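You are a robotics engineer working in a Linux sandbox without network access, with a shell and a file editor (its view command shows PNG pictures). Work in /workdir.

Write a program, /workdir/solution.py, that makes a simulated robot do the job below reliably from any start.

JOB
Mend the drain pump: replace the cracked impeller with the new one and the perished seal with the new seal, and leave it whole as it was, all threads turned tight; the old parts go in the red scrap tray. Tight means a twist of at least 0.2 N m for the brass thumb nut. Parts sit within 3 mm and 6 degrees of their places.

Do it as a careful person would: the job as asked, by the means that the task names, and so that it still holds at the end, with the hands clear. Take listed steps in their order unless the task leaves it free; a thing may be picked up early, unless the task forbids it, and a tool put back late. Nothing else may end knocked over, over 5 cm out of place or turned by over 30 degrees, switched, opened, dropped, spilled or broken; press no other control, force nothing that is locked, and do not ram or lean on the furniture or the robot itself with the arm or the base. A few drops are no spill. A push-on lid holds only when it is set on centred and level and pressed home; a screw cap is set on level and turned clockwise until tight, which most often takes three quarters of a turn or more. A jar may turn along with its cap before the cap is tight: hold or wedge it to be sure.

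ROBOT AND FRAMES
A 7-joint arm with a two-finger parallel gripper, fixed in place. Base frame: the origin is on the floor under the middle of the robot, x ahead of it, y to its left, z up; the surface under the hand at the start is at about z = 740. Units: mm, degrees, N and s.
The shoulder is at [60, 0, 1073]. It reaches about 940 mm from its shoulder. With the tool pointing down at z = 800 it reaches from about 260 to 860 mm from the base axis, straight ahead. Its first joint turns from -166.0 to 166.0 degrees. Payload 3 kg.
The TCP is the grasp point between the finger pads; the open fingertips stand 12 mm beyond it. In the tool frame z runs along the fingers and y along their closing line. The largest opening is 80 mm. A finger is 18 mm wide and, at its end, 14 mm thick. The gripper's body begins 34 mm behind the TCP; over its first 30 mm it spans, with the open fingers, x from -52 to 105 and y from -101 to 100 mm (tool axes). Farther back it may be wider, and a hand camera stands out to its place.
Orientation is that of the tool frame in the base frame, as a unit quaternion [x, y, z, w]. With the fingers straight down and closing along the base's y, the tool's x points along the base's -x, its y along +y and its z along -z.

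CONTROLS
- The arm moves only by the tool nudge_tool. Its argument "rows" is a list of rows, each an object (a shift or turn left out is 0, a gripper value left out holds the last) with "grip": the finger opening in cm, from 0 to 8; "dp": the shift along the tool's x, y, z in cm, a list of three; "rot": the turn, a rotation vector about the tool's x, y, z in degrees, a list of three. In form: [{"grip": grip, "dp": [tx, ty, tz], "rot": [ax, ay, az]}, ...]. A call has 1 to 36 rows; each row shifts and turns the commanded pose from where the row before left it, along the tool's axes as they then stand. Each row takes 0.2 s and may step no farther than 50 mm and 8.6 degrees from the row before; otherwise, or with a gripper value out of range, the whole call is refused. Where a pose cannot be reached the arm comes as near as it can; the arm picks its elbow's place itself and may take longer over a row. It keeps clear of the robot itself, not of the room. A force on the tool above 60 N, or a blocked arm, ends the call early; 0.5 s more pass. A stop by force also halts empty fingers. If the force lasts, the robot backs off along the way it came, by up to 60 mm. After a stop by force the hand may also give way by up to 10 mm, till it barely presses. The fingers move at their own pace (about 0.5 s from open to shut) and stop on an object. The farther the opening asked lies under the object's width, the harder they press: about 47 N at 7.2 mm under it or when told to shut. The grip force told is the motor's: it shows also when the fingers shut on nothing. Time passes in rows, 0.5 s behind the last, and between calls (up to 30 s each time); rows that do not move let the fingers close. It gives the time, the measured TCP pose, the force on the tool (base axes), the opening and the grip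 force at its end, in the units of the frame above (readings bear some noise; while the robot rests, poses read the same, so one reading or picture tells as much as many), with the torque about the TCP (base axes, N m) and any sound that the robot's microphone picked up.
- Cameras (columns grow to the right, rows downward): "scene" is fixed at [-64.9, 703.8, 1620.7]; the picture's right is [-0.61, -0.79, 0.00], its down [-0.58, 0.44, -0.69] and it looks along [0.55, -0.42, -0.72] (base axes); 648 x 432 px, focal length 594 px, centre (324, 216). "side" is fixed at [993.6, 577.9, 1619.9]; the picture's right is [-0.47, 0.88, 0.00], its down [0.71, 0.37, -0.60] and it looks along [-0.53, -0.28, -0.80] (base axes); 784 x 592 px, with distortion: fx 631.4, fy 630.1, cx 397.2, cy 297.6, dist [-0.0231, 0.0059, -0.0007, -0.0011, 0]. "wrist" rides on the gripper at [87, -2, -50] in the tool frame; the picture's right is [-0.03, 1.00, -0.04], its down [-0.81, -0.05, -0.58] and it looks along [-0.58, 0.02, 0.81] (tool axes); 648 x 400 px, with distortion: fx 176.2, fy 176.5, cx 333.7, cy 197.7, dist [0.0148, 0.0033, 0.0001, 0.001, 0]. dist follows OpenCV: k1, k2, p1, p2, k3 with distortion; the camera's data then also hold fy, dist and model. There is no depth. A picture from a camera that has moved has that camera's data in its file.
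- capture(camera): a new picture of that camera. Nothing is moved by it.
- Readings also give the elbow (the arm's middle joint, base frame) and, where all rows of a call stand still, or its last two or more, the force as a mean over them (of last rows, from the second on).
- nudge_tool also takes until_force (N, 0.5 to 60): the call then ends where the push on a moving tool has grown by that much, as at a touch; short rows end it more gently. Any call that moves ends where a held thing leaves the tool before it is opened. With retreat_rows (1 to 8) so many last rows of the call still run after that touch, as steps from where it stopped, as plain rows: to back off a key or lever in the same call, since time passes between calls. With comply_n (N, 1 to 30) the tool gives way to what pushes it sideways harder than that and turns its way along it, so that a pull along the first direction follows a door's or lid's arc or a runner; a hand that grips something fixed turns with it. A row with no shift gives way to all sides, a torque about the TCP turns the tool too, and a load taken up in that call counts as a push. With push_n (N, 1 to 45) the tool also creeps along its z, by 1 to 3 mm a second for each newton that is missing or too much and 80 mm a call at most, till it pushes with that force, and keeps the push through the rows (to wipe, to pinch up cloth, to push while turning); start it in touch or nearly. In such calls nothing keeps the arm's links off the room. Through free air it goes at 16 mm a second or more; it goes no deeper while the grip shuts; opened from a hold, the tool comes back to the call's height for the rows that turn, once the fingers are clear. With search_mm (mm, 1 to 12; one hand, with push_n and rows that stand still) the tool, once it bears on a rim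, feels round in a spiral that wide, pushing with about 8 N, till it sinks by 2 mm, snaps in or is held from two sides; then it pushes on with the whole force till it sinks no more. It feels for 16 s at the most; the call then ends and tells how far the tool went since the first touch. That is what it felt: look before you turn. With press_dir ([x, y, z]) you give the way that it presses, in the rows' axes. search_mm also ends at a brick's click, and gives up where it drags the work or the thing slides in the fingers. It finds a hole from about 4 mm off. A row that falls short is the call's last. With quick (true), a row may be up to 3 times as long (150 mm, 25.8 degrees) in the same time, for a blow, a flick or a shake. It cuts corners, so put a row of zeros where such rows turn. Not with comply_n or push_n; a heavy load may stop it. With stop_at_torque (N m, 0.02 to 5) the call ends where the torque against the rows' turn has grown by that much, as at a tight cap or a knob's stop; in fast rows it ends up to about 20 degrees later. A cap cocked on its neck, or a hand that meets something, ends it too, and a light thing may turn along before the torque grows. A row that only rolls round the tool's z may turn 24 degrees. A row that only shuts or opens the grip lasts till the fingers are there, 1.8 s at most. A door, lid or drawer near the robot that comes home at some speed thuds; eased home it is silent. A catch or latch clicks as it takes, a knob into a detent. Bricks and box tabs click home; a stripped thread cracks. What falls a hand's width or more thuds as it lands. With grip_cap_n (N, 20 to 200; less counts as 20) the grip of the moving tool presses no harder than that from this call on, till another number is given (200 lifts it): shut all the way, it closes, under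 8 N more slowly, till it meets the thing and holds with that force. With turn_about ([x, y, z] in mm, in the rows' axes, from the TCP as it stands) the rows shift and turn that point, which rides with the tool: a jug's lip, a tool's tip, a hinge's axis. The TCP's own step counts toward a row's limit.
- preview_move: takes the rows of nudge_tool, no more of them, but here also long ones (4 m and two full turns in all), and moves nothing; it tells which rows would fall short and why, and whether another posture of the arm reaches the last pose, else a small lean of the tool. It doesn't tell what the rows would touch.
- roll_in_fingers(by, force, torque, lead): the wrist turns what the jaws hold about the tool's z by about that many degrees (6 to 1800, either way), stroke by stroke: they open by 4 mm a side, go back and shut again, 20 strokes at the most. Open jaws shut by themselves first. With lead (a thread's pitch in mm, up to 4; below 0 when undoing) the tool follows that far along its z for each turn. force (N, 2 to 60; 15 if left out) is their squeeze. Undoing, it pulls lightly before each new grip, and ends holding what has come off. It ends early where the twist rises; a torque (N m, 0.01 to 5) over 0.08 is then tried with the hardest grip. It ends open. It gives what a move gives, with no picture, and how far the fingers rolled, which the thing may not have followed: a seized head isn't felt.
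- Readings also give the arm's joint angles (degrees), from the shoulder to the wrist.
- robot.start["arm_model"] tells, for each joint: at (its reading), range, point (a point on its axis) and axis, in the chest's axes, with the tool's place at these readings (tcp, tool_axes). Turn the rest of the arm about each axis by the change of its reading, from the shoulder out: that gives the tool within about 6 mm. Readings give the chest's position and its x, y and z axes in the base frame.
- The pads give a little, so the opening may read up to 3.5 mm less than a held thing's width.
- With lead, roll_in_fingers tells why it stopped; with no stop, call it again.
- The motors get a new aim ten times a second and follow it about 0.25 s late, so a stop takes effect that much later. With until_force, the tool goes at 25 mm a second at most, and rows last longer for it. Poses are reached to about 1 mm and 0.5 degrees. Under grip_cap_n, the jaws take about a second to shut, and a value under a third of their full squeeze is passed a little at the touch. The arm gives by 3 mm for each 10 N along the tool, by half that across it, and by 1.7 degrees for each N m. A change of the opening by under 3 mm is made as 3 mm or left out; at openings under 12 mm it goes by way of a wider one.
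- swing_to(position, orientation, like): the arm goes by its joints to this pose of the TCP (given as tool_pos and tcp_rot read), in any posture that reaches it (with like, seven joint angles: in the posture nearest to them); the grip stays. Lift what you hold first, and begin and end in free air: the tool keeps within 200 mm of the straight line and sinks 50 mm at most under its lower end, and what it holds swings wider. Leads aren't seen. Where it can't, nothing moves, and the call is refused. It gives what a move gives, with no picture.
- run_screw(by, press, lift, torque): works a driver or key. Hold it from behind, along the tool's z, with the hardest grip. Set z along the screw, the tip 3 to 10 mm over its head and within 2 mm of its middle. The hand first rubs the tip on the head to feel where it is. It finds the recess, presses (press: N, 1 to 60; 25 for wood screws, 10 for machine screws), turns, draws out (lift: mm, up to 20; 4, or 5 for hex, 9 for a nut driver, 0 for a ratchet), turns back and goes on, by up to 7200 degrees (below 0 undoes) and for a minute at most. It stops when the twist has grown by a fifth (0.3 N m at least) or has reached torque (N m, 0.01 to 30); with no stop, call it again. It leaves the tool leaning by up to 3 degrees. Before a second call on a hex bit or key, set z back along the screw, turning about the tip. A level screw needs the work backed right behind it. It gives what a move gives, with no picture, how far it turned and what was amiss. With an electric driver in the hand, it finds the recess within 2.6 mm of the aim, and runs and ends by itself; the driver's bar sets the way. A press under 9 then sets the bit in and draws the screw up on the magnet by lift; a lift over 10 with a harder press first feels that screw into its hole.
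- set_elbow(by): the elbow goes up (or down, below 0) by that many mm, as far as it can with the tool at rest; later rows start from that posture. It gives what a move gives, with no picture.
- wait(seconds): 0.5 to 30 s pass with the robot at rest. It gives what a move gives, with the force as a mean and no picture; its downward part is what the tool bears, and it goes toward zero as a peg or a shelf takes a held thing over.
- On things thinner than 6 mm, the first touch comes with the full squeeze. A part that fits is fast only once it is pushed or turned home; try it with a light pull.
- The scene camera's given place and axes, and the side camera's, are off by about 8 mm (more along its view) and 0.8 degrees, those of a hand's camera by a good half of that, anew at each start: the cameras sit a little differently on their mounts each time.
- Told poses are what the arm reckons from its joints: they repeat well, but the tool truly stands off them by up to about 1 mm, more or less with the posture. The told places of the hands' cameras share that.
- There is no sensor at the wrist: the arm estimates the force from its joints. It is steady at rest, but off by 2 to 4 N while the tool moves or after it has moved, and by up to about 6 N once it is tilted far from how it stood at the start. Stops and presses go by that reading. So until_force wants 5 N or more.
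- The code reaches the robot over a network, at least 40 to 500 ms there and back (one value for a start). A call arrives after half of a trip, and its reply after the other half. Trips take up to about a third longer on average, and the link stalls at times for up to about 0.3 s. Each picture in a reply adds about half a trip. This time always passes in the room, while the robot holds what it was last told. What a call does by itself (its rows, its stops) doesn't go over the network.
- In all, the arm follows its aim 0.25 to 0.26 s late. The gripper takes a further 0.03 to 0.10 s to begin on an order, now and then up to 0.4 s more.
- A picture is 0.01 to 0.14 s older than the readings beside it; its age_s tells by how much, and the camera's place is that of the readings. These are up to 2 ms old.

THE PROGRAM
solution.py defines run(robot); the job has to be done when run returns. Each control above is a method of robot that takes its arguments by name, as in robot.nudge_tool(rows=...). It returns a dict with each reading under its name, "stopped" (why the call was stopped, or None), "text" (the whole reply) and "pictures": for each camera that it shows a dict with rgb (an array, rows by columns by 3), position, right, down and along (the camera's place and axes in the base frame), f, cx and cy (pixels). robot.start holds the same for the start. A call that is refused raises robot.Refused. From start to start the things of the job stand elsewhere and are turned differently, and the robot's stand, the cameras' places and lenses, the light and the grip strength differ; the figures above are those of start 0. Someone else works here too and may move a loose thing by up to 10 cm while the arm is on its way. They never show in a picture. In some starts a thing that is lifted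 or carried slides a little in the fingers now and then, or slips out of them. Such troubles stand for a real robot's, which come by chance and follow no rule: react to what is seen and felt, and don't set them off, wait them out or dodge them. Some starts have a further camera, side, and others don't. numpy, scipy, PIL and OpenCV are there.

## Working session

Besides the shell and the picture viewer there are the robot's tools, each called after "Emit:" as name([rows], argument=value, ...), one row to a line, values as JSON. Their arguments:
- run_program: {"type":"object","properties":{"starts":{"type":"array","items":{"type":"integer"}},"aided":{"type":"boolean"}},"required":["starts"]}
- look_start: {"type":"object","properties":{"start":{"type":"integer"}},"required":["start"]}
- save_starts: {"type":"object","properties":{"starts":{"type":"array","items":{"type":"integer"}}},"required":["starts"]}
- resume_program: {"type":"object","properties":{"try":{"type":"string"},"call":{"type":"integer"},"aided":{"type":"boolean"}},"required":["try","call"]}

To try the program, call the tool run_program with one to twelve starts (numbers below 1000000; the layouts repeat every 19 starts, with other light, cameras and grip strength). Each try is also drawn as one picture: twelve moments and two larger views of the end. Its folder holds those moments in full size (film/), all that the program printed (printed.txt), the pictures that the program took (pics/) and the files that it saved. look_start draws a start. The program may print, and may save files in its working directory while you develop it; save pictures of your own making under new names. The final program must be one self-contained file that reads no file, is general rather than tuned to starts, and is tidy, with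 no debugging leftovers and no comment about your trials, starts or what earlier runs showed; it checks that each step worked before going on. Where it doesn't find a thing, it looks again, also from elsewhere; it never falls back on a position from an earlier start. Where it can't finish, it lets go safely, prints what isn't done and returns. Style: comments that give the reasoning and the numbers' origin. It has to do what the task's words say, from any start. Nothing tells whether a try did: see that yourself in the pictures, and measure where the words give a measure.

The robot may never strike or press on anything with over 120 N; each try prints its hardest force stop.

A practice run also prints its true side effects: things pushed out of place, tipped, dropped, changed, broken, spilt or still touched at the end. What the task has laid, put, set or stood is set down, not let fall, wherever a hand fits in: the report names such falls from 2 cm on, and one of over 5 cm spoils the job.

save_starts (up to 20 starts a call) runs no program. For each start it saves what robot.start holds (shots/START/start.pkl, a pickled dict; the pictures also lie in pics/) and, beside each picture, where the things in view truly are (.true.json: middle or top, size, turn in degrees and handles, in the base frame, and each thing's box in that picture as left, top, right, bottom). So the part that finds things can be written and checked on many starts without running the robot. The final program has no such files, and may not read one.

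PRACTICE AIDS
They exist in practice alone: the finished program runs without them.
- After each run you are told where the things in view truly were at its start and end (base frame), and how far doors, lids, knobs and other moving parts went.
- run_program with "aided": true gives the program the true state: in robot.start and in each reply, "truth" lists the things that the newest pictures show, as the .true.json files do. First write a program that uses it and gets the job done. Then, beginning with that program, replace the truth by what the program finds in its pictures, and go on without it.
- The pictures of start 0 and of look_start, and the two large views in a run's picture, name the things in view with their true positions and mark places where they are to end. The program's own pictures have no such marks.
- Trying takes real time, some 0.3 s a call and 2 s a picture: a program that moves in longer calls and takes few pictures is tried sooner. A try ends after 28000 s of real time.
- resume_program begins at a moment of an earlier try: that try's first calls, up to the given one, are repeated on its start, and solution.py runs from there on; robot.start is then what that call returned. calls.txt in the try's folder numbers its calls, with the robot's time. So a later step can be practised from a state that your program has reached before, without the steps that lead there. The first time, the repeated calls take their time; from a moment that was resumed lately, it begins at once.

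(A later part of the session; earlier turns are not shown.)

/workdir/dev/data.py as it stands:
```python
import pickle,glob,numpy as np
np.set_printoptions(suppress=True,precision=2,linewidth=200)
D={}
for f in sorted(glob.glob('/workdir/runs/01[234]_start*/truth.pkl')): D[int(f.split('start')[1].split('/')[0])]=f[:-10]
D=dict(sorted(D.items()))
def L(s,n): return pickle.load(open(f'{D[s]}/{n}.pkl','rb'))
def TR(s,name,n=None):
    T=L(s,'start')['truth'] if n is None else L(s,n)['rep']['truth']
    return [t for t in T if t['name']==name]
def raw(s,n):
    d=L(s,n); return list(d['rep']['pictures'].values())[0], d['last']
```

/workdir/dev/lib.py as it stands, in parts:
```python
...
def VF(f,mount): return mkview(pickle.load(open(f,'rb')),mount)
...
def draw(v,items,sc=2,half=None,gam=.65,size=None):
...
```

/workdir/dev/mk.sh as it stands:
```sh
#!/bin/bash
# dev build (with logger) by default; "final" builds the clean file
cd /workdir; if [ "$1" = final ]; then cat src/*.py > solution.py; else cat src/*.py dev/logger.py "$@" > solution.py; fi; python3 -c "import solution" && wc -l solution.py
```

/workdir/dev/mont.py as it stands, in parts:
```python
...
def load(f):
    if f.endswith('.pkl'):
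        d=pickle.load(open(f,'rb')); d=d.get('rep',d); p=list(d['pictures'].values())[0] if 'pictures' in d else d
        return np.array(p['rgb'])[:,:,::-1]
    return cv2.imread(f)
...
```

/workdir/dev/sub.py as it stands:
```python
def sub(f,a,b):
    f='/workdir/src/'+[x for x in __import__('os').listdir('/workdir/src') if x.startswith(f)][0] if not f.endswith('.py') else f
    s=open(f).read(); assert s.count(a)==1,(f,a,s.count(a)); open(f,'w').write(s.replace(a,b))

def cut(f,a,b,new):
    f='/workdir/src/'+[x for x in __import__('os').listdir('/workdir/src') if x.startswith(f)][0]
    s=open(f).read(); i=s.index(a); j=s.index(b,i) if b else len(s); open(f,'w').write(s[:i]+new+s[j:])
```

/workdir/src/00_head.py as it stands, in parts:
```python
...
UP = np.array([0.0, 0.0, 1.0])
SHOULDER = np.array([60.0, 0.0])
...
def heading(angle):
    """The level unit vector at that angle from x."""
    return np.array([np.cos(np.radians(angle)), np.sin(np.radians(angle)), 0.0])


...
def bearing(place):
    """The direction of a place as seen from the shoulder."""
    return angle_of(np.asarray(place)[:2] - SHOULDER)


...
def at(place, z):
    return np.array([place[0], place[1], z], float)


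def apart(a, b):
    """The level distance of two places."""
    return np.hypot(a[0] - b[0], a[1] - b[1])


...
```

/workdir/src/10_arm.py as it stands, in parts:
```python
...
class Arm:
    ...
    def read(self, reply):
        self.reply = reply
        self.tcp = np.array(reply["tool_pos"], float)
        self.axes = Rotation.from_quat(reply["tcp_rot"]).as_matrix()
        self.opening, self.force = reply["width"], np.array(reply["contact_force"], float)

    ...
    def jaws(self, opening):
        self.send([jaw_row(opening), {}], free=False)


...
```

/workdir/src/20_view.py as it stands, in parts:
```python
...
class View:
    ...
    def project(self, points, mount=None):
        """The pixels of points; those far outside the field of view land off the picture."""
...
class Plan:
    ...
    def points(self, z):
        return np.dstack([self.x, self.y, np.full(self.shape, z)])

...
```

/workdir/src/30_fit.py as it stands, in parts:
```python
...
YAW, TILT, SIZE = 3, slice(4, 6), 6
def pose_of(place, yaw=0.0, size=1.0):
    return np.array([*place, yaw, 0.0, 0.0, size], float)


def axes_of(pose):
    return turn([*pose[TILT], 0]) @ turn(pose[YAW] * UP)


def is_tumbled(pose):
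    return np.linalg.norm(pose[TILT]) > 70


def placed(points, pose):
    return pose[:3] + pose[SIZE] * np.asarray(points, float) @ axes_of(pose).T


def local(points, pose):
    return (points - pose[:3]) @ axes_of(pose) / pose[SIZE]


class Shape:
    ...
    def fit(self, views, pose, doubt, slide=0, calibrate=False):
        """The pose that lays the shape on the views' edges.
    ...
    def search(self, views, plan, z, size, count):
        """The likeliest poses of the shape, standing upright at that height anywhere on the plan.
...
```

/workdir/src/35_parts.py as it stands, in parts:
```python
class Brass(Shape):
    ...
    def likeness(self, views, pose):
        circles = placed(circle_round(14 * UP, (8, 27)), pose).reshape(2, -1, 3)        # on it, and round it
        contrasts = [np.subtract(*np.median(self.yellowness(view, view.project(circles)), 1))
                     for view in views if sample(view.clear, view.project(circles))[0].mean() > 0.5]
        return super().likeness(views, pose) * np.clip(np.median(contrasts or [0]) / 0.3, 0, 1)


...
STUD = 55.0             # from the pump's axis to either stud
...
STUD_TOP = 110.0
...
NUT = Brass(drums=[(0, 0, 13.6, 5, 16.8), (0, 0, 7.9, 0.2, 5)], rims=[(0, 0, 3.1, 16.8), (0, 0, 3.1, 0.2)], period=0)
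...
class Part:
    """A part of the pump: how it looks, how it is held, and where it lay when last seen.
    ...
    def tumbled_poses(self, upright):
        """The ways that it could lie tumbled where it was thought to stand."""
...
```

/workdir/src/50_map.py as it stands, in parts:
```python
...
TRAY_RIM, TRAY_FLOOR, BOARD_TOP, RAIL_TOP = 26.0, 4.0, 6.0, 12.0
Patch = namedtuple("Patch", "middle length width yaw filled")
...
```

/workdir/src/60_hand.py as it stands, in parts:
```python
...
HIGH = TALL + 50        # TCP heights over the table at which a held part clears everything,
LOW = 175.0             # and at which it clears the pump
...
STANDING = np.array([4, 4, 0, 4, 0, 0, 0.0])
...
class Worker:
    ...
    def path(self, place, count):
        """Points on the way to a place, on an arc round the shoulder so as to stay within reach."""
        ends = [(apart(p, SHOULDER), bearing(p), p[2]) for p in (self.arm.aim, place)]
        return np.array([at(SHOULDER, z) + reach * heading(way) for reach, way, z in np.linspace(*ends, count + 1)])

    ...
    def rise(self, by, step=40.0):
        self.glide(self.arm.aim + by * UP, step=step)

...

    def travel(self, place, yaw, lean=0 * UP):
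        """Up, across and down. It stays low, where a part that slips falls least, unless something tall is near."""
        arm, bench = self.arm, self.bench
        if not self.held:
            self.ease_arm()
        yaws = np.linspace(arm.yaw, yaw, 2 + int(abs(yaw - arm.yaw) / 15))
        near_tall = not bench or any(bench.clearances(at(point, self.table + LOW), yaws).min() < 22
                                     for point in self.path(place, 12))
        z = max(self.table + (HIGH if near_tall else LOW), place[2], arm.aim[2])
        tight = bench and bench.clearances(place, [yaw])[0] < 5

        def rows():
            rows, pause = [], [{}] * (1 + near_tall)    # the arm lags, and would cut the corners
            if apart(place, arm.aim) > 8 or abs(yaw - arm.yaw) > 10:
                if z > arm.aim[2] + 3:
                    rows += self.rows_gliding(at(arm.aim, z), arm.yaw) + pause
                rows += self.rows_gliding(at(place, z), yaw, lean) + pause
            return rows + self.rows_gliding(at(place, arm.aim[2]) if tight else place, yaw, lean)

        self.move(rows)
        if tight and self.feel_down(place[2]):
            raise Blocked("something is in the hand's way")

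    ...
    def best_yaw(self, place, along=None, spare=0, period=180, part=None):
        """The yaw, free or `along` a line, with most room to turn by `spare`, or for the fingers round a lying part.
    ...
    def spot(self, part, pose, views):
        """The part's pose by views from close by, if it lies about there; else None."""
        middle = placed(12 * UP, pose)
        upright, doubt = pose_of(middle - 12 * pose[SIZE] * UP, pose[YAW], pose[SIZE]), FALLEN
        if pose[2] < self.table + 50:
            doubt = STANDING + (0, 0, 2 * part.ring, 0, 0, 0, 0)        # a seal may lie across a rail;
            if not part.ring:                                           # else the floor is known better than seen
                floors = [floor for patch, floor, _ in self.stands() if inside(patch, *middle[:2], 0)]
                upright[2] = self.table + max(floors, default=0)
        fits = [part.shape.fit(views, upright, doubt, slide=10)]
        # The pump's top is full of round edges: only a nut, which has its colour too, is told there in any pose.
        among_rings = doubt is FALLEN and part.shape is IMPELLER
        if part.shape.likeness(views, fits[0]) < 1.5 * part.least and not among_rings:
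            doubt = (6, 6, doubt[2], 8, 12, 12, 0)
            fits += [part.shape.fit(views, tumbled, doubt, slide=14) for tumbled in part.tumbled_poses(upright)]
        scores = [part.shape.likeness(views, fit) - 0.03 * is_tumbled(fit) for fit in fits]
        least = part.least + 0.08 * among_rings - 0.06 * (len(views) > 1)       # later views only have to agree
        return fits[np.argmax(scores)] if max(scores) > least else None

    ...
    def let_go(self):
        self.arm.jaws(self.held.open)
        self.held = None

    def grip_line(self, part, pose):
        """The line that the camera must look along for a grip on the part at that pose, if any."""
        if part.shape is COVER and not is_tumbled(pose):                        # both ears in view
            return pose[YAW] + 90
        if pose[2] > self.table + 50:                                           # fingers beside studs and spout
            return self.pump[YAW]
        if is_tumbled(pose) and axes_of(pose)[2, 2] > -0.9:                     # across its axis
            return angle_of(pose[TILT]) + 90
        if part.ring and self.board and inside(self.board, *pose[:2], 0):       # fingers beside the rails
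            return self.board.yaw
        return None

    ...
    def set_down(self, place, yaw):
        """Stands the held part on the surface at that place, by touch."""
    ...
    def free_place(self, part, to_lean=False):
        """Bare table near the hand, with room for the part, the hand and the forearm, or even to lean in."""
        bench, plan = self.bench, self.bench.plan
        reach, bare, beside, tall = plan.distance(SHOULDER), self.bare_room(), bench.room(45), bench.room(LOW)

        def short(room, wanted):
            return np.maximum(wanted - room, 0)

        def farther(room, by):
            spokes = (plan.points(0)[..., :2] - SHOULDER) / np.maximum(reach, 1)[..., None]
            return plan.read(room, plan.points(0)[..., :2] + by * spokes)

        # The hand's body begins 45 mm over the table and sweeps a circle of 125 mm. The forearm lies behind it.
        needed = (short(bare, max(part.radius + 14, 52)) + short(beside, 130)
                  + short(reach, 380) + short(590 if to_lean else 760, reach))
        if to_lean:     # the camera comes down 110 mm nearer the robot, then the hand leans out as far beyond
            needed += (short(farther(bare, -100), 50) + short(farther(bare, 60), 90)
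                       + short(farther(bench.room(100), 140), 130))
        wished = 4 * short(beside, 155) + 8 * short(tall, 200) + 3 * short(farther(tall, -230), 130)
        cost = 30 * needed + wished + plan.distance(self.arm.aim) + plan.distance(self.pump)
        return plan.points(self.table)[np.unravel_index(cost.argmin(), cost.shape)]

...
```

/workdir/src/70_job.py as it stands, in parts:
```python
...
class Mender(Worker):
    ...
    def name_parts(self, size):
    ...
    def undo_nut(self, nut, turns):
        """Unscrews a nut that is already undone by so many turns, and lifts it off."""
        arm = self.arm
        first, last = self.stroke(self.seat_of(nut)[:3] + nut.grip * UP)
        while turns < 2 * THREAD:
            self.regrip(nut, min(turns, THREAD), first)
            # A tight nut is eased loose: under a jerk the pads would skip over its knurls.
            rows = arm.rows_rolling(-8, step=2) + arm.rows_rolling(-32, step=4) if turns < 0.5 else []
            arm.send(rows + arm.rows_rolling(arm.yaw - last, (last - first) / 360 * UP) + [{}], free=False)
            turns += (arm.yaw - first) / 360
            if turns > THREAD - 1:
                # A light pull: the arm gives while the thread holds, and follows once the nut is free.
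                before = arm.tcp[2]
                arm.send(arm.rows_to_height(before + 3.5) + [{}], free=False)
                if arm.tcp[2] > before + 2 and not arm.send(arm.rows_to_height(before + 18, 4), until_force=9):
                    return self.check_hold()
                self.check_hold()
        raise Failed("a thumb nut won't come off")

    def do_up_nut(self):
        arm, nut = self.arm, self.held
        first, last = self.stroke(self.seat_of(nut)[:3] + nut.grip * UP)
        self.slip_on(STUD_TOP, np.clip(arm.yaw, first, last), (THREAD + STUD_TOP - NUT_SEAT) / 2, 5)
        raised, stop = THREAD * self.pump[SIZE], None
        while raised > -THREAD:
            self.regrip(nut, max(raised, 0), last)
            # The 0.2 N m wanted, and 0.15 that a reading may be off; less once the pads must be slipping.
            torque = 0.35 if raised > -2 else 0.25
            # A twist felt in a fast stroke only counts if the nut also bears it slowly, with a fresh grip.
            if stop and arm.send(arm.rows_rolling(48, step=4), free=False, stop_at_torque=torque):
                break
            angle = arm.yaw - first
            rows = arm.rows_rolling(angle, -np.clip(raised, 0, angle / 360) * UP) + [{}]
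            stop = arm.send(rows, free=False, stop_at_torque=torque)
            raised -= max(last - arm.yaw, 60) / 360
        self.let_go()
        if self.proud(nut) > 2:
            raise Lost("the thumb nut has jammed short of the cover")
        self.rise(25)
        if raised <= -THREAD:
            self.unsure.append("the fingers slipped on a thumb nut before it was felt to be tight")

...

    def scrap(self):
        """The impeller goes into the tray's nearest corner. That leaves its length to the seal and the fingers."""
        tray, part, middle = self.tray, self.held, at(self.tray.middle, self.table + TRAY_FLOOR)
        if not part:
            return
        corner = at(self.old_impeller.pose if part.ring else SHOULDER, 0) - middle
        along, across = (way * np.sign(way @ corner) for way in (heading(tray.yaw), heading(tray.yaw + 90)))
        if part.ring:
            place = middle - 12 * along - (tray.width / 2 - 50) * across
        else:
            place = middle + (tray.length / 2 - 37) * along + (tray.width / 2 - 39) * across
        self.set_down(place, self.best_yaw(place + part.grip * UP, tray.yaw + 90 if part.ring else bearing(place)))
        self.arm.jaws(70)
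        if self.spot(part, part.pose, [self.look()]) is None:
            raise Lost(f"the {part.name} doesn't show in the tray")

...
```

```bash
cd /workdir && python3 - <<'E'
import sys; sys.path.insert(0,'dev')
from sub import *
sub('60','''    def travel(self, place, yaw, lean=0 * UP):''','''    def passing_height(self, place):
        """On a way that leads straight to or from the pump, a nut only has to clear its stud, and not the spout."""
        if self.held and self.held.shape is NUT:
            first, *between, last = (apart(point, self.pump) / self.pump[SIZE] for point in self.path(place, 16))
            if min(between) > min(first, last) > 0.9 * STUD:
                return STUD_TOP * self.pump[SIZE] + self.held.grip + 12
        return LOW

    def travel(self, place, yaw, lean=0 * UP):''')
sub('60','(HIGH if near_tall else LOW)','(HIGH if near_tall else self.passing_height(place))')
sub('60','''        cost = 30 * needed + wished''','''        # From its own stud's side, a nut needn't be lifted over the spout.
        wished += 150 * (local(plan.points(0), self.pump)[..., 0] * np.sign(part.stud) < STUD + 25)
        cost = 30 * needed + wished''')
sub('70','before + 18, 4)','before + 21, 4.5)')
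E
awk 'length>120' src/*.py; dev/mk.sh
```

```text
1902 solution.py
```

Emit:
run_program(starts=[80,60,83,84,85,86,87,88], aided=true)

```text
start 80: the program ran to its end; ended at 850 s after 371 calls; force stops 0; side effects: none; picture: runs/058_start80/film.png
truly, at the start (base frame, mm): drain pump middle [655.0, 185.0, 785.0], turned -96.0 degrees; new impeller middle [392.0, 58.0, 749.0], turned 120.0 degrees; new seal middle [547.0, -155.0, 748.0], turned -103.0 degrees; pump cover middle [655.0, 185.0, 835.0], turned -96.0 degrees; brass thumb nut middle [661.0, 237.0, 829.0], turned -96.0 degrees; brass thumb nut middle [650.0, 132.0, 829.0], turned -96.0 degrees; pump scrap top [648.0, 392.0, 736.0], turned -99.0 degrees
truly, at the end (base frame, mm): drain pump middle [654.0, 185.0, 785.0], turned -95.0 degrees; new impeller middle [654.0, 185.0, 816.0], turned 144.0 degrees; new seal middle [654.0, 185.0, 812.0], turned -6.0 degrees; pump cover middle [654.0, 186.0, 835.0], turned -95.0 degrees; brass thumb nut middle [659.0, 238.0, 829.0], turned 125.0 degrees; brass thumb nut middle [649.0, 133.0, 829.0], turned 109.0 degrees; cracked impeller middle [603.0, 380.0, 753.0], turned -89.0 degrees; perished seal middle [666.0, 403.0, 739.0], turned -99.0 degrees; pump scrap top [652.0, 395.0, 736.0], turned -100.0 degrees; red scrap tray middle [652.0, 395.0, 745.0], turned -100.0 degrees
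The pump is put together with its new parts.

start 60: the program ran to its end; ended at 733 s after 375 calls; force stops 0; side effects: none; picture: runs/058_start60/film.png
truly, at the start (base frame, mm): drain pump middle [643.0, 250.0, 795.0], turned -131.0 degrees; new impeller middle [531.0, 42.0, 764.0], turned -63.0 degrees; new seal middle [579.0, -26.0, 756.0], turned -110.0 degrees; pump cover middle [643.0, 250.0, 846.0], turned -131.0 degrees; brass thumb nut middle [679.0, 292.0, 841.0], turned -131.0 degrees; brass thumb nut middle [607.0, 209.0, 841.0], turned -131.0 degrees; perished seal middle [643.0, 250.0, 823.0], turned -131.0 degrees; pump scrap top [508.0, 541.0, 744.0], turned -89.0 degrees; spares board middle [529.0, -8.0, 746.0], turned -109.0 degrees
truly, at the end (base frame, mm): drain pump middle [642.0, 250.0, 795.0], turned -131.0 degrees; new impeller middle [642.0, 249.0, 827.0], turned -73.0 degrees; new seal middle [643.0, 250.0, 823.0], turned -42.0 degrees; pump cover middle [643.0, 249.0, 846.0], turned -131.0 degrees; brass thumb nut middle [678.0, 291.0, 841.0], turned 18.0 degrees; brass thumb nut middle [606.0, 209.0, 841.0], turned 5.0 degrees; cracked impeller middle [456.0, 522.0, 762.0], turned -115.0 degrees; perished seal middle [522.0, 551.0, 748.0], turned -92.0 degrees; pump scrap top [509.0, 543.0, 744.0], turned -89.0 degrees; pickles jar middle [360.0, 318.0, 803.0], turned 93.0 degrees
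Trying again, as the cover slipped from the fingers.
The pump is put together with its new parts.

start 83: the program ran to its end; ended at 711 s after 367 calls; force stops 0; side effects: none; picture: runs/058_start83/film.png
truly, at the start (base frame, mm): drain pump middle [810.0, 213.0, 799.0], turned -83.0 degrees; new impeller middle [499.0, 155.0, 763.0], turned 22.0 degrees; new seal middle [667.0, -99.0, 761.0], turned -112.0 degrees; pump cover middle [810.0, 213.0, 849.0], turned -83.0 degrees; brass thumb nut middle [804.0, 265.0, 844.0], turned -83.0 degrees; brass thumb nut middle [817.0, 160.0, 844.0], turned -83.0 degrees; pump scrap top [760.0, 490.0, 750.0], turned -102.0 degrees
truly, at the end (base frame, mm): drain pump middle [810.0, 212.0, 799.0], turned -83.0 degrees; new impeller middle [810.0, 212.0, 830.0], turned 35.0 degrees; new seal middle [810.0, 212.0, 826.0], turned 7.0 degrees; pump cover middle [810.0, 212.0, 849.0], turned -83.0 degrees; brass thumb nut middle [803.0, 264.0, 844.0], turned 156.0 degrees; brass thumb nut middle [817.0, 160.0, 844.0], turned 176.0 degrees; cracked impeller middle [704.0, 476.0, 767.0], turned -69.0 degrees; perished seal middle [770.0, 494.0, 754.0], turned -120.0 degrees; pump scrap top [756.0, 492.0, 750.0], turned -102.0 degrees; peaches jar middle [574.0, 327.0, 809.0], turned 155.0 degrees; red scrap tray middle [756.0, 492.0, 759.0], turned -102.0 degrees; rice box middle [941.0, -67.0, 841.0], turned -47.0 degrees
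The pump is put together with its new parts.

start 84: the program ran to its end; ended at 702 s after 362 calls; force stops 0; side effects: none; picture: runs/058_start84/film.png
truly, at the start (base frame, mm): drain pump middle [540.0, 525.0, 787.0], turned -84.0 degrees; new impeller middle [386.0, 321.0, 749.0], turned -46.0 degrees; new seal middle [636.0, 236.0, 747.0], turned -71.0 degrees; pump cover middle [540.0, 525.0, 840.0], turned -84.0 degrees; brass thumb nut middle [534.0, 580.0, 835.0], turned -84.0 degrees; brass thumb nut middle [545.0, 469.0, 835.0], turned -84.0 degrees; pump scrap top [483.0, 749.0, 736.0], turned -116.0 degrees; hand cream tube middle [342.0, 480.0, 824.0], turned -126.0 degrees
truly, at the end (base frame, mm): drain pump middle [539.0, 524.0, 787.0], turned -85.0 degrees; new impeller middle [539.0, 524.0, 820.0], turned -25.0 degrees; new seal middle [539.0, 524.0, 816.0], turned 6.0 degrees; pump cover middle [539.0, 525.0, 840.0], turned -85.0 degrees; brass thumb nut middle [534.0, 580.0, 835.0], turned -54.0 degrees; brass thumb nut middle [544.0, 469.0, 835.0], turned -26.0 degrees; cracked impeller middle [426.0, 765.0, 753.0], turned -79.0 degrees; perished seal middle [510.0, 760.0, 739.0], turned 32.0 degrees; pump scrap top [484.0, 771.0, 736.0], turned -113.0 degrees; hand cream tube middle [342.0, 480.0, 824.0], turned -126.0 degrees; red scrap tray middle [484.0, 771.0, 745.0], turned -113.0 degrees
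The pump is put together with its new parts.

start 85: the program ran to its end; ended at 1032 s after 512 calls; force stops 0; side effects: none; picture: runs/058_start85/film.png
truly, at the start (base frame, mm): drain pump middle [521.0, 394.0, 794.0], turned -45.0 degrees; new impeller middle [790.0, 236.0, 759.0], turned 144.0 degrees; new seal middle [642.0, 123.0, 759.0], turned -88.0 degrees; pump cover middle [521.0, 394.0, 843.0], turned -45.0 degrees; brass thumb nut middle [485.0, 430.0, 838.0], turned -45.0 degrees; brass thumb nut middle [558.0, 357.0, 838.0], turned -45.0 degrees; perished seal middle [521.0, 394.0, 821.0], turned -45.0 degrees; pump scrap top [559.0, 639.0, 746.0], turned -80.0 degrees; spares board middle [593.0, 121.0, 749.0], turned -88.0 degrees
truly, at the end (base frame, mm): drain pump middle [520.0, 393.0, 794.0], turned -45.0 degrees; new impeller middle [520.0, 393.0, 825.0], turned 135.0 degrees; new seal middle [521.0, 393.0, 821.0], turned 44.0 degrees; pump cover middle [520.0, 393.0, 843.0], turned -45.0 degrees; brass thumb nut middle [484.0, 430.0, 838.0], turned 118.0 degrees; brass thumb nut middle [557.0, 357.0, 838.0], turned 32.0 degrees; cracked impeller middle [509.0, 611.0, 763.0], turned -42.0 degrees; perished seal middle [569.0, 649.0, 750.0], turned -78.0 degrees; pump scrap top [559.0, 639.0, 746.0], turned -80.0 degrees; black beans tin middle [762.0, 421.0, 798.0], turned -3.0 degrees; red scrap tray middle [559.0, 639.0, 754.0], turned -80.0 degrees
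truly, parts that move: brown carton back bottom flap turns from 90 (shut) to 0 (open) degrees: 0 at the start, 0 to 0 on the way, 0 at the end; brown carton right bottom flap turns from 90 (shut) to 0 (open) degrees: -0 at the start, -0 to -0 on the way, -0 at the end; brown carton back wall turns from 90 (shut) to 0 (open) degrees: 178 at the start, 178 to 178 on the way, 178 at the end
Trying again, as the thumb nut slipped from the fingers.
Trying again, as the thumb nut slipped from the fingers.
The pump is put together with its new parts.

start 86: the program ran to its end; ended at 761 s after 363 calls; force stops 0; side effects: none; picture: runs/058_start86/film.png
truly, at the start (base frame, mm): drain pump middle [511.0, 511.0, 798.0], turned -55.0 degrees; new impeller middle [610.0, 139.0, 763.0], turned -75.0 degrees; new seal middle [544.0, 192.0, 761.0], turned -93.0 degrees; pump cover middle [511.0, 511.0, 846.0], turned -55.0 degrees; brass thumb nut middle [482.0, 553.0, 841.0], turned -55.0 degrees; brass thumb nut middle [540.0, 469.0, 841.0], turned -55.0 degrees; perished seal middle [511.0, 511.0, 824.0], turned -55.0 degrees; pump scrap top [403.0, 665.0, 751.0], turned -67.0 degrees
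truly, at the end (base frame, mm): drain pump middle [510.0, 512.0, 798.0], turned -54.0 degrees; new impeller middle [510.0, 512.0, 828.0], turned -55.0 degrees; new seal middle [509.0, 512.0, 824.0], turned 35.0 degrees; pump cover middle [510.0, 513.0, 846.0], turned -54.0 degrees; brass thumb nut middle [480.0, 553.0, 841.0], turned -49.0 degrees; brass thumb nut middle [540.0, 471.0, 841.0], turned -45.0 degrees; cracked impeller middle [373.0, 629.0, 767.0], turned -50.0 degrees; perished seal middle [410.0, 682.0, 754.0], turned -68.0 degrees; pump scrap top [404.0, 666.0, 751.0], turned -67.0 degrees; red scrap tray middle [404.0, 666.0, 759.0], turned -67.0 degrees
The pump is put together with its new parts.

start 87: the program ran to its end; ended at 772 s after 389 calls; force stops 0; side effects: none; picture: runs/058_start87/film.png
truly, at the start (base frame, mm): drain pump middle [369.0, 500.0, 791.0], turned -60.0 degrees; new impeller middle [457.0, 295.0, 755.0], turned 178.0 degrees; new seal middle [517.0, 149.0, 752.0], turned -96.0 degrees; pump cover middle [369.0, 500.0, 842.0], turned -60.0 degrees; brass thumb nut middle [342.0, 546.0, 837.0], turned -60.0 degrees; brass thumb nut middle [397.0, 453.0, 837.0], turned -60.0 degrees; perished seal middle [369.0, 500.0, 819.0], turned -60.0 degrees; pump scrap top [440.0, 685.0, 742.0], turned -90.0 degrees
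truly, at the end (base frame, mm): drain pump middle [368.0, 499.0, 791.0], turned -60.0 degrees; new impeller middle [368.0, 499.0, 824.0], turned 179.0 degrees; new seal middle [368.0, 500.0, 819.0], turned 29.0 degrees; pump cover middle [369.0, 500.0, 842.0], turned -60.0 degrees; brass thumb nut middle [341.0, 546.0, 837.0], turned -29.0 degrees; brass thumb nut middle [395.0, 453.0, 837.0], turned -3.0 degrees; cracked impeller middle [401.0, 666.0, 759.0], turned 115.0 degrees; perished seal middle [453.0, 693.0, 745.0], turned -91.0 degrees; pump scrap top [441.0, 686.0, 742.0], turned -91.0 degrees; red scrap tray middle [441.0, 686.0, 750.0], turned -91.0 degrees
The pump is put together with its new parts.

start 88: the program ran to its end; ended at 776 s after 380 calls; force stops 0; side effects: none; picture: runs/058_start88/film.png
truly, at the start (base frame, mm): drain pump middle [501.0, 182.0, 800.0], turned -46.0 degrees; new impeller middle [549.0, -170.0, 762.0], turned -83.0 degrees; new seal middle [552.0, -51.0, 760.0], turned -106.0 degrees; pump cover middle [501.0, 182.0, 852.0], turned -46.0 degrees; brass thumb nut middle [462.0, 222.0, 847.0], turned -46.0 degrees; brass thumb nut middle [539.0, 141.0, 847.0], turned -46.0 degrees; pump scrap top [513.0, 480.0, 748.0], turned -92.0 degrees; spares board middle [505.0, -37.0, 750.0], turned -106.0 degrees
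truly, at the end (base frame, mm): drain pump middle [499.0, 181.0, 800.0], turned -46.0 degrees; new impeller middle [499.0, 181.0, 833.0], turned -108.0 degrees; new seal middle [500.0, 181.0, 829.0], turned 43.0 degrees; pump cover middle [499.0, 180.0, 852.0], turned -46.0 degrees; brass thumb nut middle [461.0, 221.0, 847.0], turned 150.0 degrees; brass thumb nut middle [538.0, 140.0, 847.0], turned 153.0 degrees; cracked impeller middle [462.0, 462.0, 766.0], turned -30.0 degrees; perished seal middle [526.0, 491.0, 751.0], turned 87.0 degrees; pump scrap top [513.0, 481.0, 748.0], turned -92.0 degrees; rice box middle [804.0, 210.0, 839.0], turned -153.0 degrees; spares board middle [505.0, -37.0, 750.0], turned -106.0 degrees; red scrap tray middle [513.0, 481.0, 756.0], turned -92.0 degrees
The pump is put together with its new parts.
```

```bash
cd /workdir && cp -r src bak/src_058; f=runs/058_start85/log.txt; grep -n -E "slipped|> do_up_nut|> stand_up|STOP.*torque|> draw_out" $f | sed -E 's/ +/ /g' | cut -c1-190; echo; grep -o -E "T:b-nut[^ ]*" $f | tail -16 | tr '\n' ' '
```

```text
285: ! set_down Lost('the thumb nut slipped from the fingers')
286: ! park Lost('the thumb nut slipped from the fingers')
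516: > draw_out thumb nut
620: > stand_up [-0. 0.04 -1. ]
705: > stand_up [-1. 0.04 0.07]
1175: > do_up_nut
1259: #430 t859.8 n14 {'stop_at_torque': 0.35} [556.9, 355.2, 848.8] [ 0.2 -0. 15.1] F [-3.7, 2.4, -1.5] Tz -0.11 w 25.7 g 58.4 q -34.3 1.8 STOP in row 11: torque
1266: #433 t865.5 n12 {'stop_at_torque': 0.35} [557.3, 355.3, 848.8] [ 0. -0.3 -132.8] F [0.6, 0.6, 0.0] Tz -0.12 w 25.7 g 58.4 q 2.8 -190.2 STOP in row 2: torque
1306: > do_up_nut
1313: ! line_up Lost('the thumb nut slipped from the fingers')
1314: ! slip_on Lost('the thumb nut slipped from the fingers')
1315: ! do_up_nut Lost('the thumb nut slipped from the fingers')
1400: > do_up_nut
1485: #501 t1014.6 n14 {'stop_at_torque': 0.35} [483.8, 428.6, 848.5] [ 0.1 -0. 47. ] F [-0.8, 0.5, 0.5] Tz -0.13 w 25.3 g 58.0 q -32.2 -19.3 STOP in row 10: torque
1492: #504 t1021.2 n12 {'stop_at_torque': 0.35} [484.3, 429.4, 849.6] [ -0.1 0.1 -136.7] F [-3.2, 2.3, 0.2] Tz -0.2 w 25.3 g 58.1 q -1.0 -178.6 STOP in row 6: torque

T:b-nut[558.0,357.0,830.0,846.0]y-45t0 T:b-nut[485.0,430.0,830.0,846.0]y-45t0 T:b-nut[558.0,357.0,830.0,846.0]y-45t0 T:b-nut[485.0,430.0,830.0,846.0]y-45t0 T:b-nut[558.0,357.0,830.0,846.0]y-45t0 T:b-nut[558.0,357.0,830.0,846.0]y-45t0 T:b-nut[485.0,430.0,830.0,846.0]y-45t0 T:b-nut[516.0,-37.0,742.0,771.0]y86t90 T:b-nut[516.0,-37.0,742.0,771.0]y86t90 T:b-nut[527.0,-39.0,743.0,759.0]y41t0 T:b-nut[436.0,198.0,743.0,759.0]y17t0 T:b-nut[557.0,357.0,859.0,875.0]y17t0 T:b-nut[527.0,-27.0,743.0,759.0]y43t0 T:b-nut[484.0,0.0,743.0,759.0]y96t180 T:b-nut[484.0,0.0,743.0,759.0]y96t180 T:b-nut[484.0,431.0,859.0,875.0]y98t180 
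```

```bash
cd /workdir; f=runs/058_start85/log.txt; sed -n '1310,1399p' $f | sed -E 's/^ +//; s/ +/ /g' | awk '!/^L /||$NF>0.3' | cut -c1-150 | head -40; echo ....; sed -n '283,760p' $f | sed -E 's/^ +//; s/ +/ /g' | grep -E "^(< spot|> draw|> stand|#.*LEFT|#.*T:b-nut)" | cut -c1-150
```

```text
> passing_height [484.72 428.26 877.64]
< passing_height 175.00
#451 t892.0 n22 [526.6, -27.6, 895.8] [ 0. -0.2 86.6] F [-3.4, -0.1, 0.0] Tz 0.15 w 0.0 g 38.6 q -26.6 -92.7 STOP in row 4: LEFT
! line_up Lost('the thumb nut slipped from the fingers')
! slip_on Lost('the thumb nut slipped from the fingers')
! do_up_nut Lost('the thumb nut slipped from the fingers')
> fetch thumb nut
> seek thumb nut
< best_yaw 86.60
> ease_arm
> passing_height [526.59 -27.76 799.63]
< passing_height 175.00
#452 t893.3 n3 [526.3, -28.2, 799.7] [ 0. -0.2 86.5] F [-0.9, 1.3, 0.9] Tz 0.22 w 0.0 g 39.2 q -18.1 -103.8 
#453 t894.7 n2 [526.3, -27.9, 799.4] [ 0. -0.2 86.5] F [-0.7, 1.2, 0.8] Tz 0.18 w 49.8 g 0.1 q -18.0 -103.8 
#454 v055 T:b-nut[484.0,0.0,743.0,759.0]y96t180
> spot thumb nut [526.59 -27.76 743.23 1.4 0. 0. 0.94] 1v
> look_from_above [531.93 62.08 743.23]
> ease_arm
> passing_height [ 618.52 73.47 1093.23]
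< passing_height 175.00
#455 t900.4 n22 [618.4, 75.4, 1093.0] [-0.3 28.1 7.3] F [-0.4, 2.9, 0.2] Tz 0.24 w 49.8 g 0.1 q -21.5 -4.4 
#456 t901.6 n2 [618.5, 75.3, 1093.0] [-0.3 28.1 7.3] F [-0.3, 2.9, 0.2] Tz 0.24 w 79.7 g 0.0 q -21.5 -4.5 
#457 v056
> look_from_above [ 521.24 -117.6 743.23]
> ease_arm
> passing_height [ 605.87 -139.18 1093.23]
< passing_height 175.00
#458 t904.1 n8 [605.5, -139.1, 1093.0] [ -0.1 28. -14.5] F [-2.6, 3.1, -0.8] Tz 0.27 w 79.7 g 0.0 q -32.6 -7.4 
#459 v057
> find_part thumb nut 2v . 747.23 ()
L 2v [483.45 0.66 739.8 0.01 0. 0. 0.94] 0.34
< find_part [483.45 0.66 739.8 0.01 0. 0. 0.94]
< best_yaw 85.09
> ease_arm
> passing_height [483.45 0.66 796.2 ]
< passing_height 175.00
#460 t909.7 n22 [484.3, 0.6, 795.9] [ 0.1 0.2 85.1] F [-1.4, 0.5, 0.7] Tz 0.24 w 79.7 g 0.0 q -18.8 -99.3 
#461 t910.9 n2 [483.6, 0.8, 795.9] [ 0.1 0.2 85.1] F [-1.6, 0.9, 1.1] Tz 0.21 w 49.8 g 0.1 q -18.9 -99.2 
#462 v058 T:b-nut[484.0,0.0,743.0,759.0]y96t180
> spot thumb nut [483.45 0.66 739.8 0.01 0. 0. 0.94] 1v
....
#109 t270.7 n8 [401.0, 583.0, 875.9] [ 0.3 -0.1 -135.5] F [-0.3, 1.2, -0.4] Tz 0.12 w 0.0 g 44.6 q 146.6 -180.7 STOP in row 6: LEFT heard=thud
< spot [517.92 433.83 768.14 150. -80.81 51.06 0.94]
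< spot [519.94 432.87 768.14 179.99 -87.71 40.13 0.94]
< spot [519.57 432.88 768.14 180.08 -85.69 43.51 0.94]
> draw_out thumb nut
< spot [355.19 632.56 756.14 270.01 1.56 -87.43 0.94]
< spot [351.81 637.42 759.13 -0.04 182.12 0.29 0.94]
> stand_up [-0. 0.04 -1. ]
#191 v030 T:b-nut[516.0,-37.0,742.0,771.0]y86t90
< spot [522.71 -36.68 756.14 269.99 -3. -86.8 0.94]
#194 v031 T:b-nut[516.0,-37.0,742.0,771.0]y86t90
< spot [522.63 -37.53 756.14 270. -3.66 -85.78 0.94]
> stand_up [-1. 0.04 0.07]
#216 v032 T:b-nut[527.0,-39.0,743.0,759.0]y41t0
< spot [526.19 -39.49 743.23 0. 0. 0. 0.94]
```

```bash
cd /workdir && f=runs/058_start85/log.txt; grep -A4 "v058" $f | sed -E 's/^ +//; s/ +/ /g' | cut -c1-120; cat > dev/t25.py <<'E'
import sys,glob,re,pickle,time
sys.path.insert(0,'dev')
from lib import *
rows=[]
for f in sorted(glob.glob('runs/0*/log.txt')):
    if int(f[5:8])<35: continue
    L=open(f).read()
    for m in re.finditer(r'(v\d\d\d) (.*)\n *> spot thumb nut \[([^\]]*)\] 1v',L):
        pose=np.array(m.group(3).split(),float)
        T=[(np.array(a.split(','),float),int(t)) for a,t in re.findall(r'T:b-nut\[([^\]]*)\]y-?\d+t(\d+)',m.group(2))]
        T=[t for t in T if apart(t[0],pose)<20]
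        if not T or T[0][0][2]>800: continue
        c,t=T[0]
        if t==0 and int(f[5:8])<57: continue
        d=pickle.load(open(f[:-7]+m.group(1)+'.pkl','rb')); view=VF(f[:-7]+m.group(1)+'.pkl',d['mount'])
        up=pose_of(at(placed(12*UP,pose),d['pump'][2]),0,pose[SIZE]); t0=time.time()
        a=NUT.likeness([view],NUT.fit([view],up,STANDING,slide=10))
        s=[NUT.likeness([view],NUT.fit([view],p,(6,6,0,8,12,12,0),slide=14)) for p in Part('n',NUT,1,1,1,1,1,1).tumbled_poses(up)]
        rows.append((t,round(a,2),round(max(s[:-1]),2),round(s[-1],2),f[5:-8]))
print('dt',time.time()-t0)
U=np.array([r[1:4] for r in rows if r[0]==0]); print(len(U),'upright: up',U[:,0].min(),np.median(U[:,0]),'up-side',np.sort(U[:,0]-U[:,1])[:6].round(2),'up-inv',np.sort(U[:,0]-U[:,2])[:6].round(2))
for r in sorted(rows):
    if r[0]: print(r)
E
python3 dev/t25.py
```

```text
#462 v058 T:b-nut[484.0,0.0,743.0,759.0]y96t180
> spot thumb nut [483.45 0.66 739.8 0.01 0. 0. 0.94] 1v
L 1v [482.87 -2.94 743.23 0.04 0. 0. 0.94] 0.34
L 1v [482.87 -2.94 743.23 0.04 0. 0. 0.94] 0.34
L 1v [482.55 2.9 756.14 -4.03 96.16 0.05 0.94] 0.35
dt 0.33312058448791504
39 upright: up 0.38 0.47 up-side [0.03 0.05 0.07 0.09 0.1  0.1 ] up-inv [0.13 0.14 0.17 0.18 0.18 0.18]
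(90, np.float32(0.19), np.float32(0.34), np.float32(0.14), '039_start12')
(90, np.float32(0.19), np.float32(0.54), np.float32(0.21), '058_start85')
(90, np.float32(0.2), np.float32(0.33), np.float32(0.16), '039_start12')
(90, np.float32(0.21), np.float32(0.31), np.float32(0.18), '039_start12')
(90, np.float32(0.21), np.float32(0.32), np.float32(0.17), '039_start12')
(90, np.float32(0.22), np.float32(0.32), np.float32(0.21), '039_start12')
(90, np.float32(0.22), np.float32(0.34), np.float32(0.16), '039_start12')
(90, np.float32(0.23), np.float32(0.32), np.float32(0.17), '039_start12')
(90, np.float32(0.23), np.float32(0.47), np.float32(0.15), '040_start12')
(90, np.float32(0.25), np.float32(0.33), np.float32(0.18), '039_start12')
(90, np.float32(0.27), np.float32(0.53), np.float32(0.19), '040_start12')
(90, np.float32(0.3), np.float32(0.53), np.float32(0.17), '038_start12')
(93, np.float32(0.21), np.float32(0.43), np.float32(0.17), '040_start12')
(180, np.float32(0.27), np.float32(0.26), np.float32(0.35), '037_start12')
(180, np.float32(0.33), np.float32(0.32), np.float32(0.35), '058_start85')
```

```bash
cd /workdir && cat > dev/t26.py <<'E'
import sys,glob,re,pickle,time
sys.path.insert(0,'dev')
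from lib import *
ims=[]
for f,xy in (('runs/058_start85/v058.pkl',(484,0)),('runs/058_start85/v032.pkl',(527,-39))):
    d=pickle.load(open(f,'rb')); view=VF(f,d['mount']); P=d['pump']
    up=pose_of(at(xy,P[2]),0,P[SIZE])
    a=NUT.fit([view],up,STANDING,slide=10)
    b=NUT.fit([view],list(Part('n',NUT,1,1,1,1,1,1).tumbled_poses(up))[-1],(6,6,0,8,12,12,0),slide=14)
    print(a.round(1),b.round(1))
    c=view.project(placed(9*UP,up)[None])[0].astype(int)
    raw=cv2.resize((255*(view.rgb[c[1]-35:c[1]+35,c[0]-35:c[0]+35,::-1]/255.)**.65).astype(np.uint8),(260,260),interpolation=cv2.INTER_CUBIC)
    ims.append(np.hstack([raw]+[draw(view,[(NUT,p)],size=260,half=35) for p in (a,b)]))
cv2.imwrite('tmp/a.png',np.vstack(ims))
E
python3 dev/t26.py
```

```text
[482.9  -2.9 743.2   0.1   0.    0.    0.9] [483.2   0.4 759.1   0.  176.8  -0.6   0.9]
[526.3 -39.5 743.2  -0.    0.    0.    0.9] [526.7 -34.5 759.1   0.1 179.8  -0.1   0.9]
```

View /workdir/tmp/a.png

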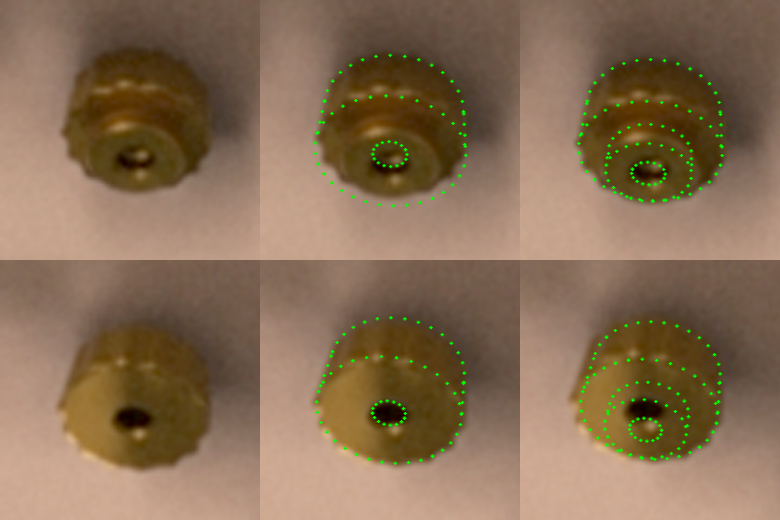

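```bash
cd /workdir && python3 - <<'E'
import sys; sys.path.insert(0,'dev')
from sub import *
sub('30','''def placed(points, pose):''','''def is_on_head(pose):
    return np.linalg.norm(pose[TILT]) > 155


def placed(points, pose):''')
sub('60','''        if is_tumbled(pose) and axes_of(pose)[2, 2] > -0.9:                     # across''','''        if is_tumbled(pose) and not is_on_head(pose):                           # across''')
sub('60','''        if part.shape.likeness(views, fits[0]) < 1.5 * part.least and not among_rings:''','''        if part.shape is NUT or (part.shape.likeness(views, fits[0]) < 1.5 * part.least and not among_rings):''')
sub('60','''        scores = [part.shape.likeness(views, fit) - 0.03 * is_tumbled(fit) for fit in fits]''','''        # The best of many tumbled poses scores a little high. A nut on its head scores low, its collar being faint.
        scores = [part.shape.likeness(views, fit) - 0.03 * is_tumbled(fit) + 0.08 * is_on_head(fit) for fit in fits]''')
E
awk 'length>120' src/*.py
sed -E 's/^ +//; s/ +/ /g' runs/058_start84/log.txt | awk '/> scrap_old/{on=1} /STATE scrap/{on=0} on' | awk '/> scrap$/{c=22} c&&c--' | grep -v -E "passing_height|ease_arm|^L |< feel|> feel" | cut -c1-135
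```

```text
> scrap
< best_yaw 63.99
> set_down [426.52 751.27 736.06] 63.99
#151 t320.1 n13 [422.7, 742.8, 813.1] [ 0.1 -8.9 63.8] F [-0.6, 0.2, -1.3] Tz -0.08 w 13.1 g 54.0 q 11.3 4.0 
#152 t321.3 n3 [422.1, 742.7, 786.3] [ -0.1 -10.2 63.8] F [0.1, -0.5, -0.5] Tz 0.02 w 13.1 g 53.8 q 10.9 4.4 
#153 t323.7 n12 {'until_force': 6.0} [422.1, 742.9, 772.8] [ -0.1 -10.1 63.7] F [0.8, -1.3, -0.4] Tz 0.04 w 13.1 g 53.9 q 10.7 4.1 STOP
#154 t324.9 n6 {'until_force': 6.0} [422.5, 743.3, 772.8] [ -0.1 -10.1 63.7] F [1.1, -1.0, -0.7] Tz 0.04 w 13.1 g 53.8 q 10.7 4.1 STOP 
#155 t325.9 n2 [422.4, 742.5, 772.9] [ -0.1 -10.1 63.7] F [0.8, -1.4, -0.8] Tz 0.09 w 27.0 g 0.1 q 10.7 4.2 
#156 t327.1 n3 [421.8, 742.6, 810.3] [-0. -8.9 64.1] F [0.2, -0.1, -0.1] Tz -0.08 w 27.0 g 0.0 q 11.1 3.7 
#157 t328.2 n2 [421.9, 742.8, 810.9] [-0. -8.9 64.2] F [0.6, 0.0, -0.4] Tz -0.24 w 70.2 g 0.0 q 11.1 3.7 
#158 v017 T:c-impeller[426.0,746.0,736.0,771.0]y-81t0 T:r-tray[483.0,749.0,731.0,758.0]y-116t0
> spot cracked impeller [425.07 748.43 736.06 102.03 0. 0. 1.01] 1v
< spot [427.11 747.47 736.06 99.5 0. 0. 1.01]
> check_tray
> look_from_above [483.98 749.43 0. ]
> scrap
< best_yaw 243.43
> set_down [500.75 755.64 736.06] 243.43
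#174 t357.8 n26 [519.3, 734.3, 793.6] [ 2.6 24.6 -116.1] F [0.6, -1.8, -0.4] Tz -0.08 w 4.4 g 53.8 q 29.5 -172.8 
#175 t359.2 n4 [519.1, 734.1, 766.3] [ 3. 27.5 -115.9] F [0.4, -0.6, -1.0] Tz 0.07 w 4.4 g 54.1 q 28.2 -171.6 
#176 t361.3 n12 {'until_force': 6.0} [520.3, 734.2, 758.1] [ 2.8 27.5 -116. ] F [0.3, -1.6, 1.1] Tz -0.14 w 4.4 g 53.8 q 28.4 -172.9 ST
#177 t362.6 n8 {'until_force': 6.0} [520.0, 734.1, 757.3] [ 2.8 27.5 -116. ] F [0.6, -0.8, 0.0] Tz -0.08 w 4.4 g 53.9 q 28.3 -172.8 STO
#178 t364.6 n2 [519.2, 734.5, 758.1] [ 2.8 27.5 -116. ] F [0.5, -1.1, -1.3] Tz -0.15 w 10.4 g 0.1 q 28.2 -172.4 
#179 t366.1 n4 [519.5, 734.5, 795.5] [ 2.5 24.3 -116.1] F [-0.7, -1.3, -0.3] Tz -0.04 w 10.4 g 0.0 q 29.4 -173.2 
#180 t367.6 n2 [519.3, 734.4, 796.3] [ 2.4 24.4 -116.2] F [-0.5, -1.4, -0.4] Tz -0.17 w 70.1 g 0.1 q 29.4 -173.1 
#181 v020 T:p-seal[510.0,760.0,736.0,743.0]y32t0 T:r-tray[484.0,771.0,731.0,758.0]y-113t0
> spot perished seal [500.07 752.42 736.06 243.33 0. 0. 1.01] 1v
< spot [510.92 759.66 736.65 243.33 0. 0. 1.01]
> check_tray
> look_from_above [484.48 749.93 0. ]
```

```bash
cd /workdir && python3 - <<'E'
import pickle,glob,re,numpy as np
for f in sorted(glob.glob('runs/05[278]_*/log.txt')+glob.glob('runs/04[35]_*/log.txt')):
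    L=open(f).read()
    if 'STATE scrap' not in L: continue
    a=L[L.index('> scrap_old'):L.index('STATE scrap')]
    T=[]
    for v in re.findall(r'#\d+ (v\d\d\d)',a):
        t=[t for t in pickle.load(open(f[:-7]+v+'.pkl','rb'))['rep']['truth'] if 'scrap' in t['name']]
        T.append(np.array((t[0].get('centre') or t[0].get('top'))[:2]) if t else T[-1])
    d=np.diff(T,axis=0)
    if np.abs(T[-1]-T[0]).max()>5:
        s=a[a.rindex('> set_down'):]
        e=re.findall(r'\] \[([^\]]*)\] F',s)[2]; p=np.array(re.search(r'set_down \[([^\]]*)\] (\S+)',s).group(1).split(),float)
        print(f[5:-8],[tuple(int(y) for y in x) for x in d],'reach %.0f bearing %.0f'%(np.hypot(p[0]-60,p[1]),np.degrees(np.arctan2(p[1],p[0]-60))),' '.join(e.split()))
E
```

```text
043_start45 [(0, 0), (0, 0), (0, 0), (0, 0), (6, 4), (0, 0)] reach 871 bearing 35 -12.4 -13.6 79.
043_start46 [(0, 0), (0, 0), (0, 0), (0, 0), (14, 8), (0, 0)] reach 874 bearing 60 -1.4 -25.5 64.8
045_start49 [(0, 0), (1, 0), (0, 0), (0, 0), (-7, 1), (0, 0)] reach 797 bearing 60 0. 0.2 90.
052_start63 [(0, 0), (0, 0), (0, 0), (0, 0), (-6, -2), (0, 0)] reach 860 bearing 61 -11.1 -7.2 119.3
058_start84 [(0, 0), (0, 0), (0, 0), (0, 0), (1, 22), (0, 0)] reach 875 bearing 60 2.8 27.5 -116.
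```

```bash
cd /workdir && python3 - <<'E'
import sys; sys.path.insert(0,'dev')
from sub import *
cut('70','    def scrap(self):','        self.arm.jaws(70)','''    def scrap(self):
        """The impeller goes into the tray's nearest corner and the seal beside it, where the hand must lean least."""
        tray, part, middle = self.tray, self.held, at(self.tray.middle, self.table + TRAY_FLOOR)
        if not part:
            return
        corner = at(self.old_impeller.pose if part.ring else SHOULDER, 0) - middle
        along, across = (way * np.sign(way @ corner) for way in (heading(tray.yaw), heading(tray.yaw + 90)))
        if part.ring:                   # the seal and the finger outside it share the length that is left
            yaw = self.best_yaw(middle + part.grip * UP, tray.yaw + 90)
            place = middle - 25 * along - 10 * heading(yaw + 90) + (tray.width / 2 - 46) * across
        else:
            place = middle + (tray.length / 2 - 37) * along + (tray.width / 2 - 39) * across
            yaw = self.best_yaw(place + part.grip * UP, bearing(place))
        self.set_down(place, yaw)
''')
sub('70','''            self.let_go()
            self.rise(40)
''','''            self.let_go()
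            self.rise(40)
        self.unsure.append("the new impeller's vanes may not stand as the old ones did")
''')
E
awk 'length>120' src/*.py; dev/mk.sh final; cp -r src bak/src_059; cat > dev/t27.py <<'E'
import sys,pickle
sys.path.insert(0,'dev')
from lib import *
s=pickle.load(open('runs/058_start85/state_take_stock.pkl','rb'))
for v,xy in (('v058',(483.45,.66)),('v032',(527,-39)),('v030',(520,-37))):
    f=f'runs/058_start85/{v}.pkl'; d=pickle.load(open(f,'rb')); w=Mender.__new__(Mender)
    w.pump=d['pump']; w.table=s['table']; w.tray=Patch(*s['tray']); w.board=s['board'] and Patch(*s['board']); w.name_parts(w.pump[SIZE])
    print(v,w.spot(w.nuts[0],pose_of(at(xy,w.table),0,w.pump[SIZE]),[VF(f,d['mount'])]).round(0))
E
python3 dev/t27.py
```

```text
1846 solution.py
v058 [483.   0. 759.   0. 177.  -1.   1.]
v032 [526. -40. 743.  -0.   0.   0.   1.]
v030 [523. -37. 756. 270.  -3. -87.   1.]
```

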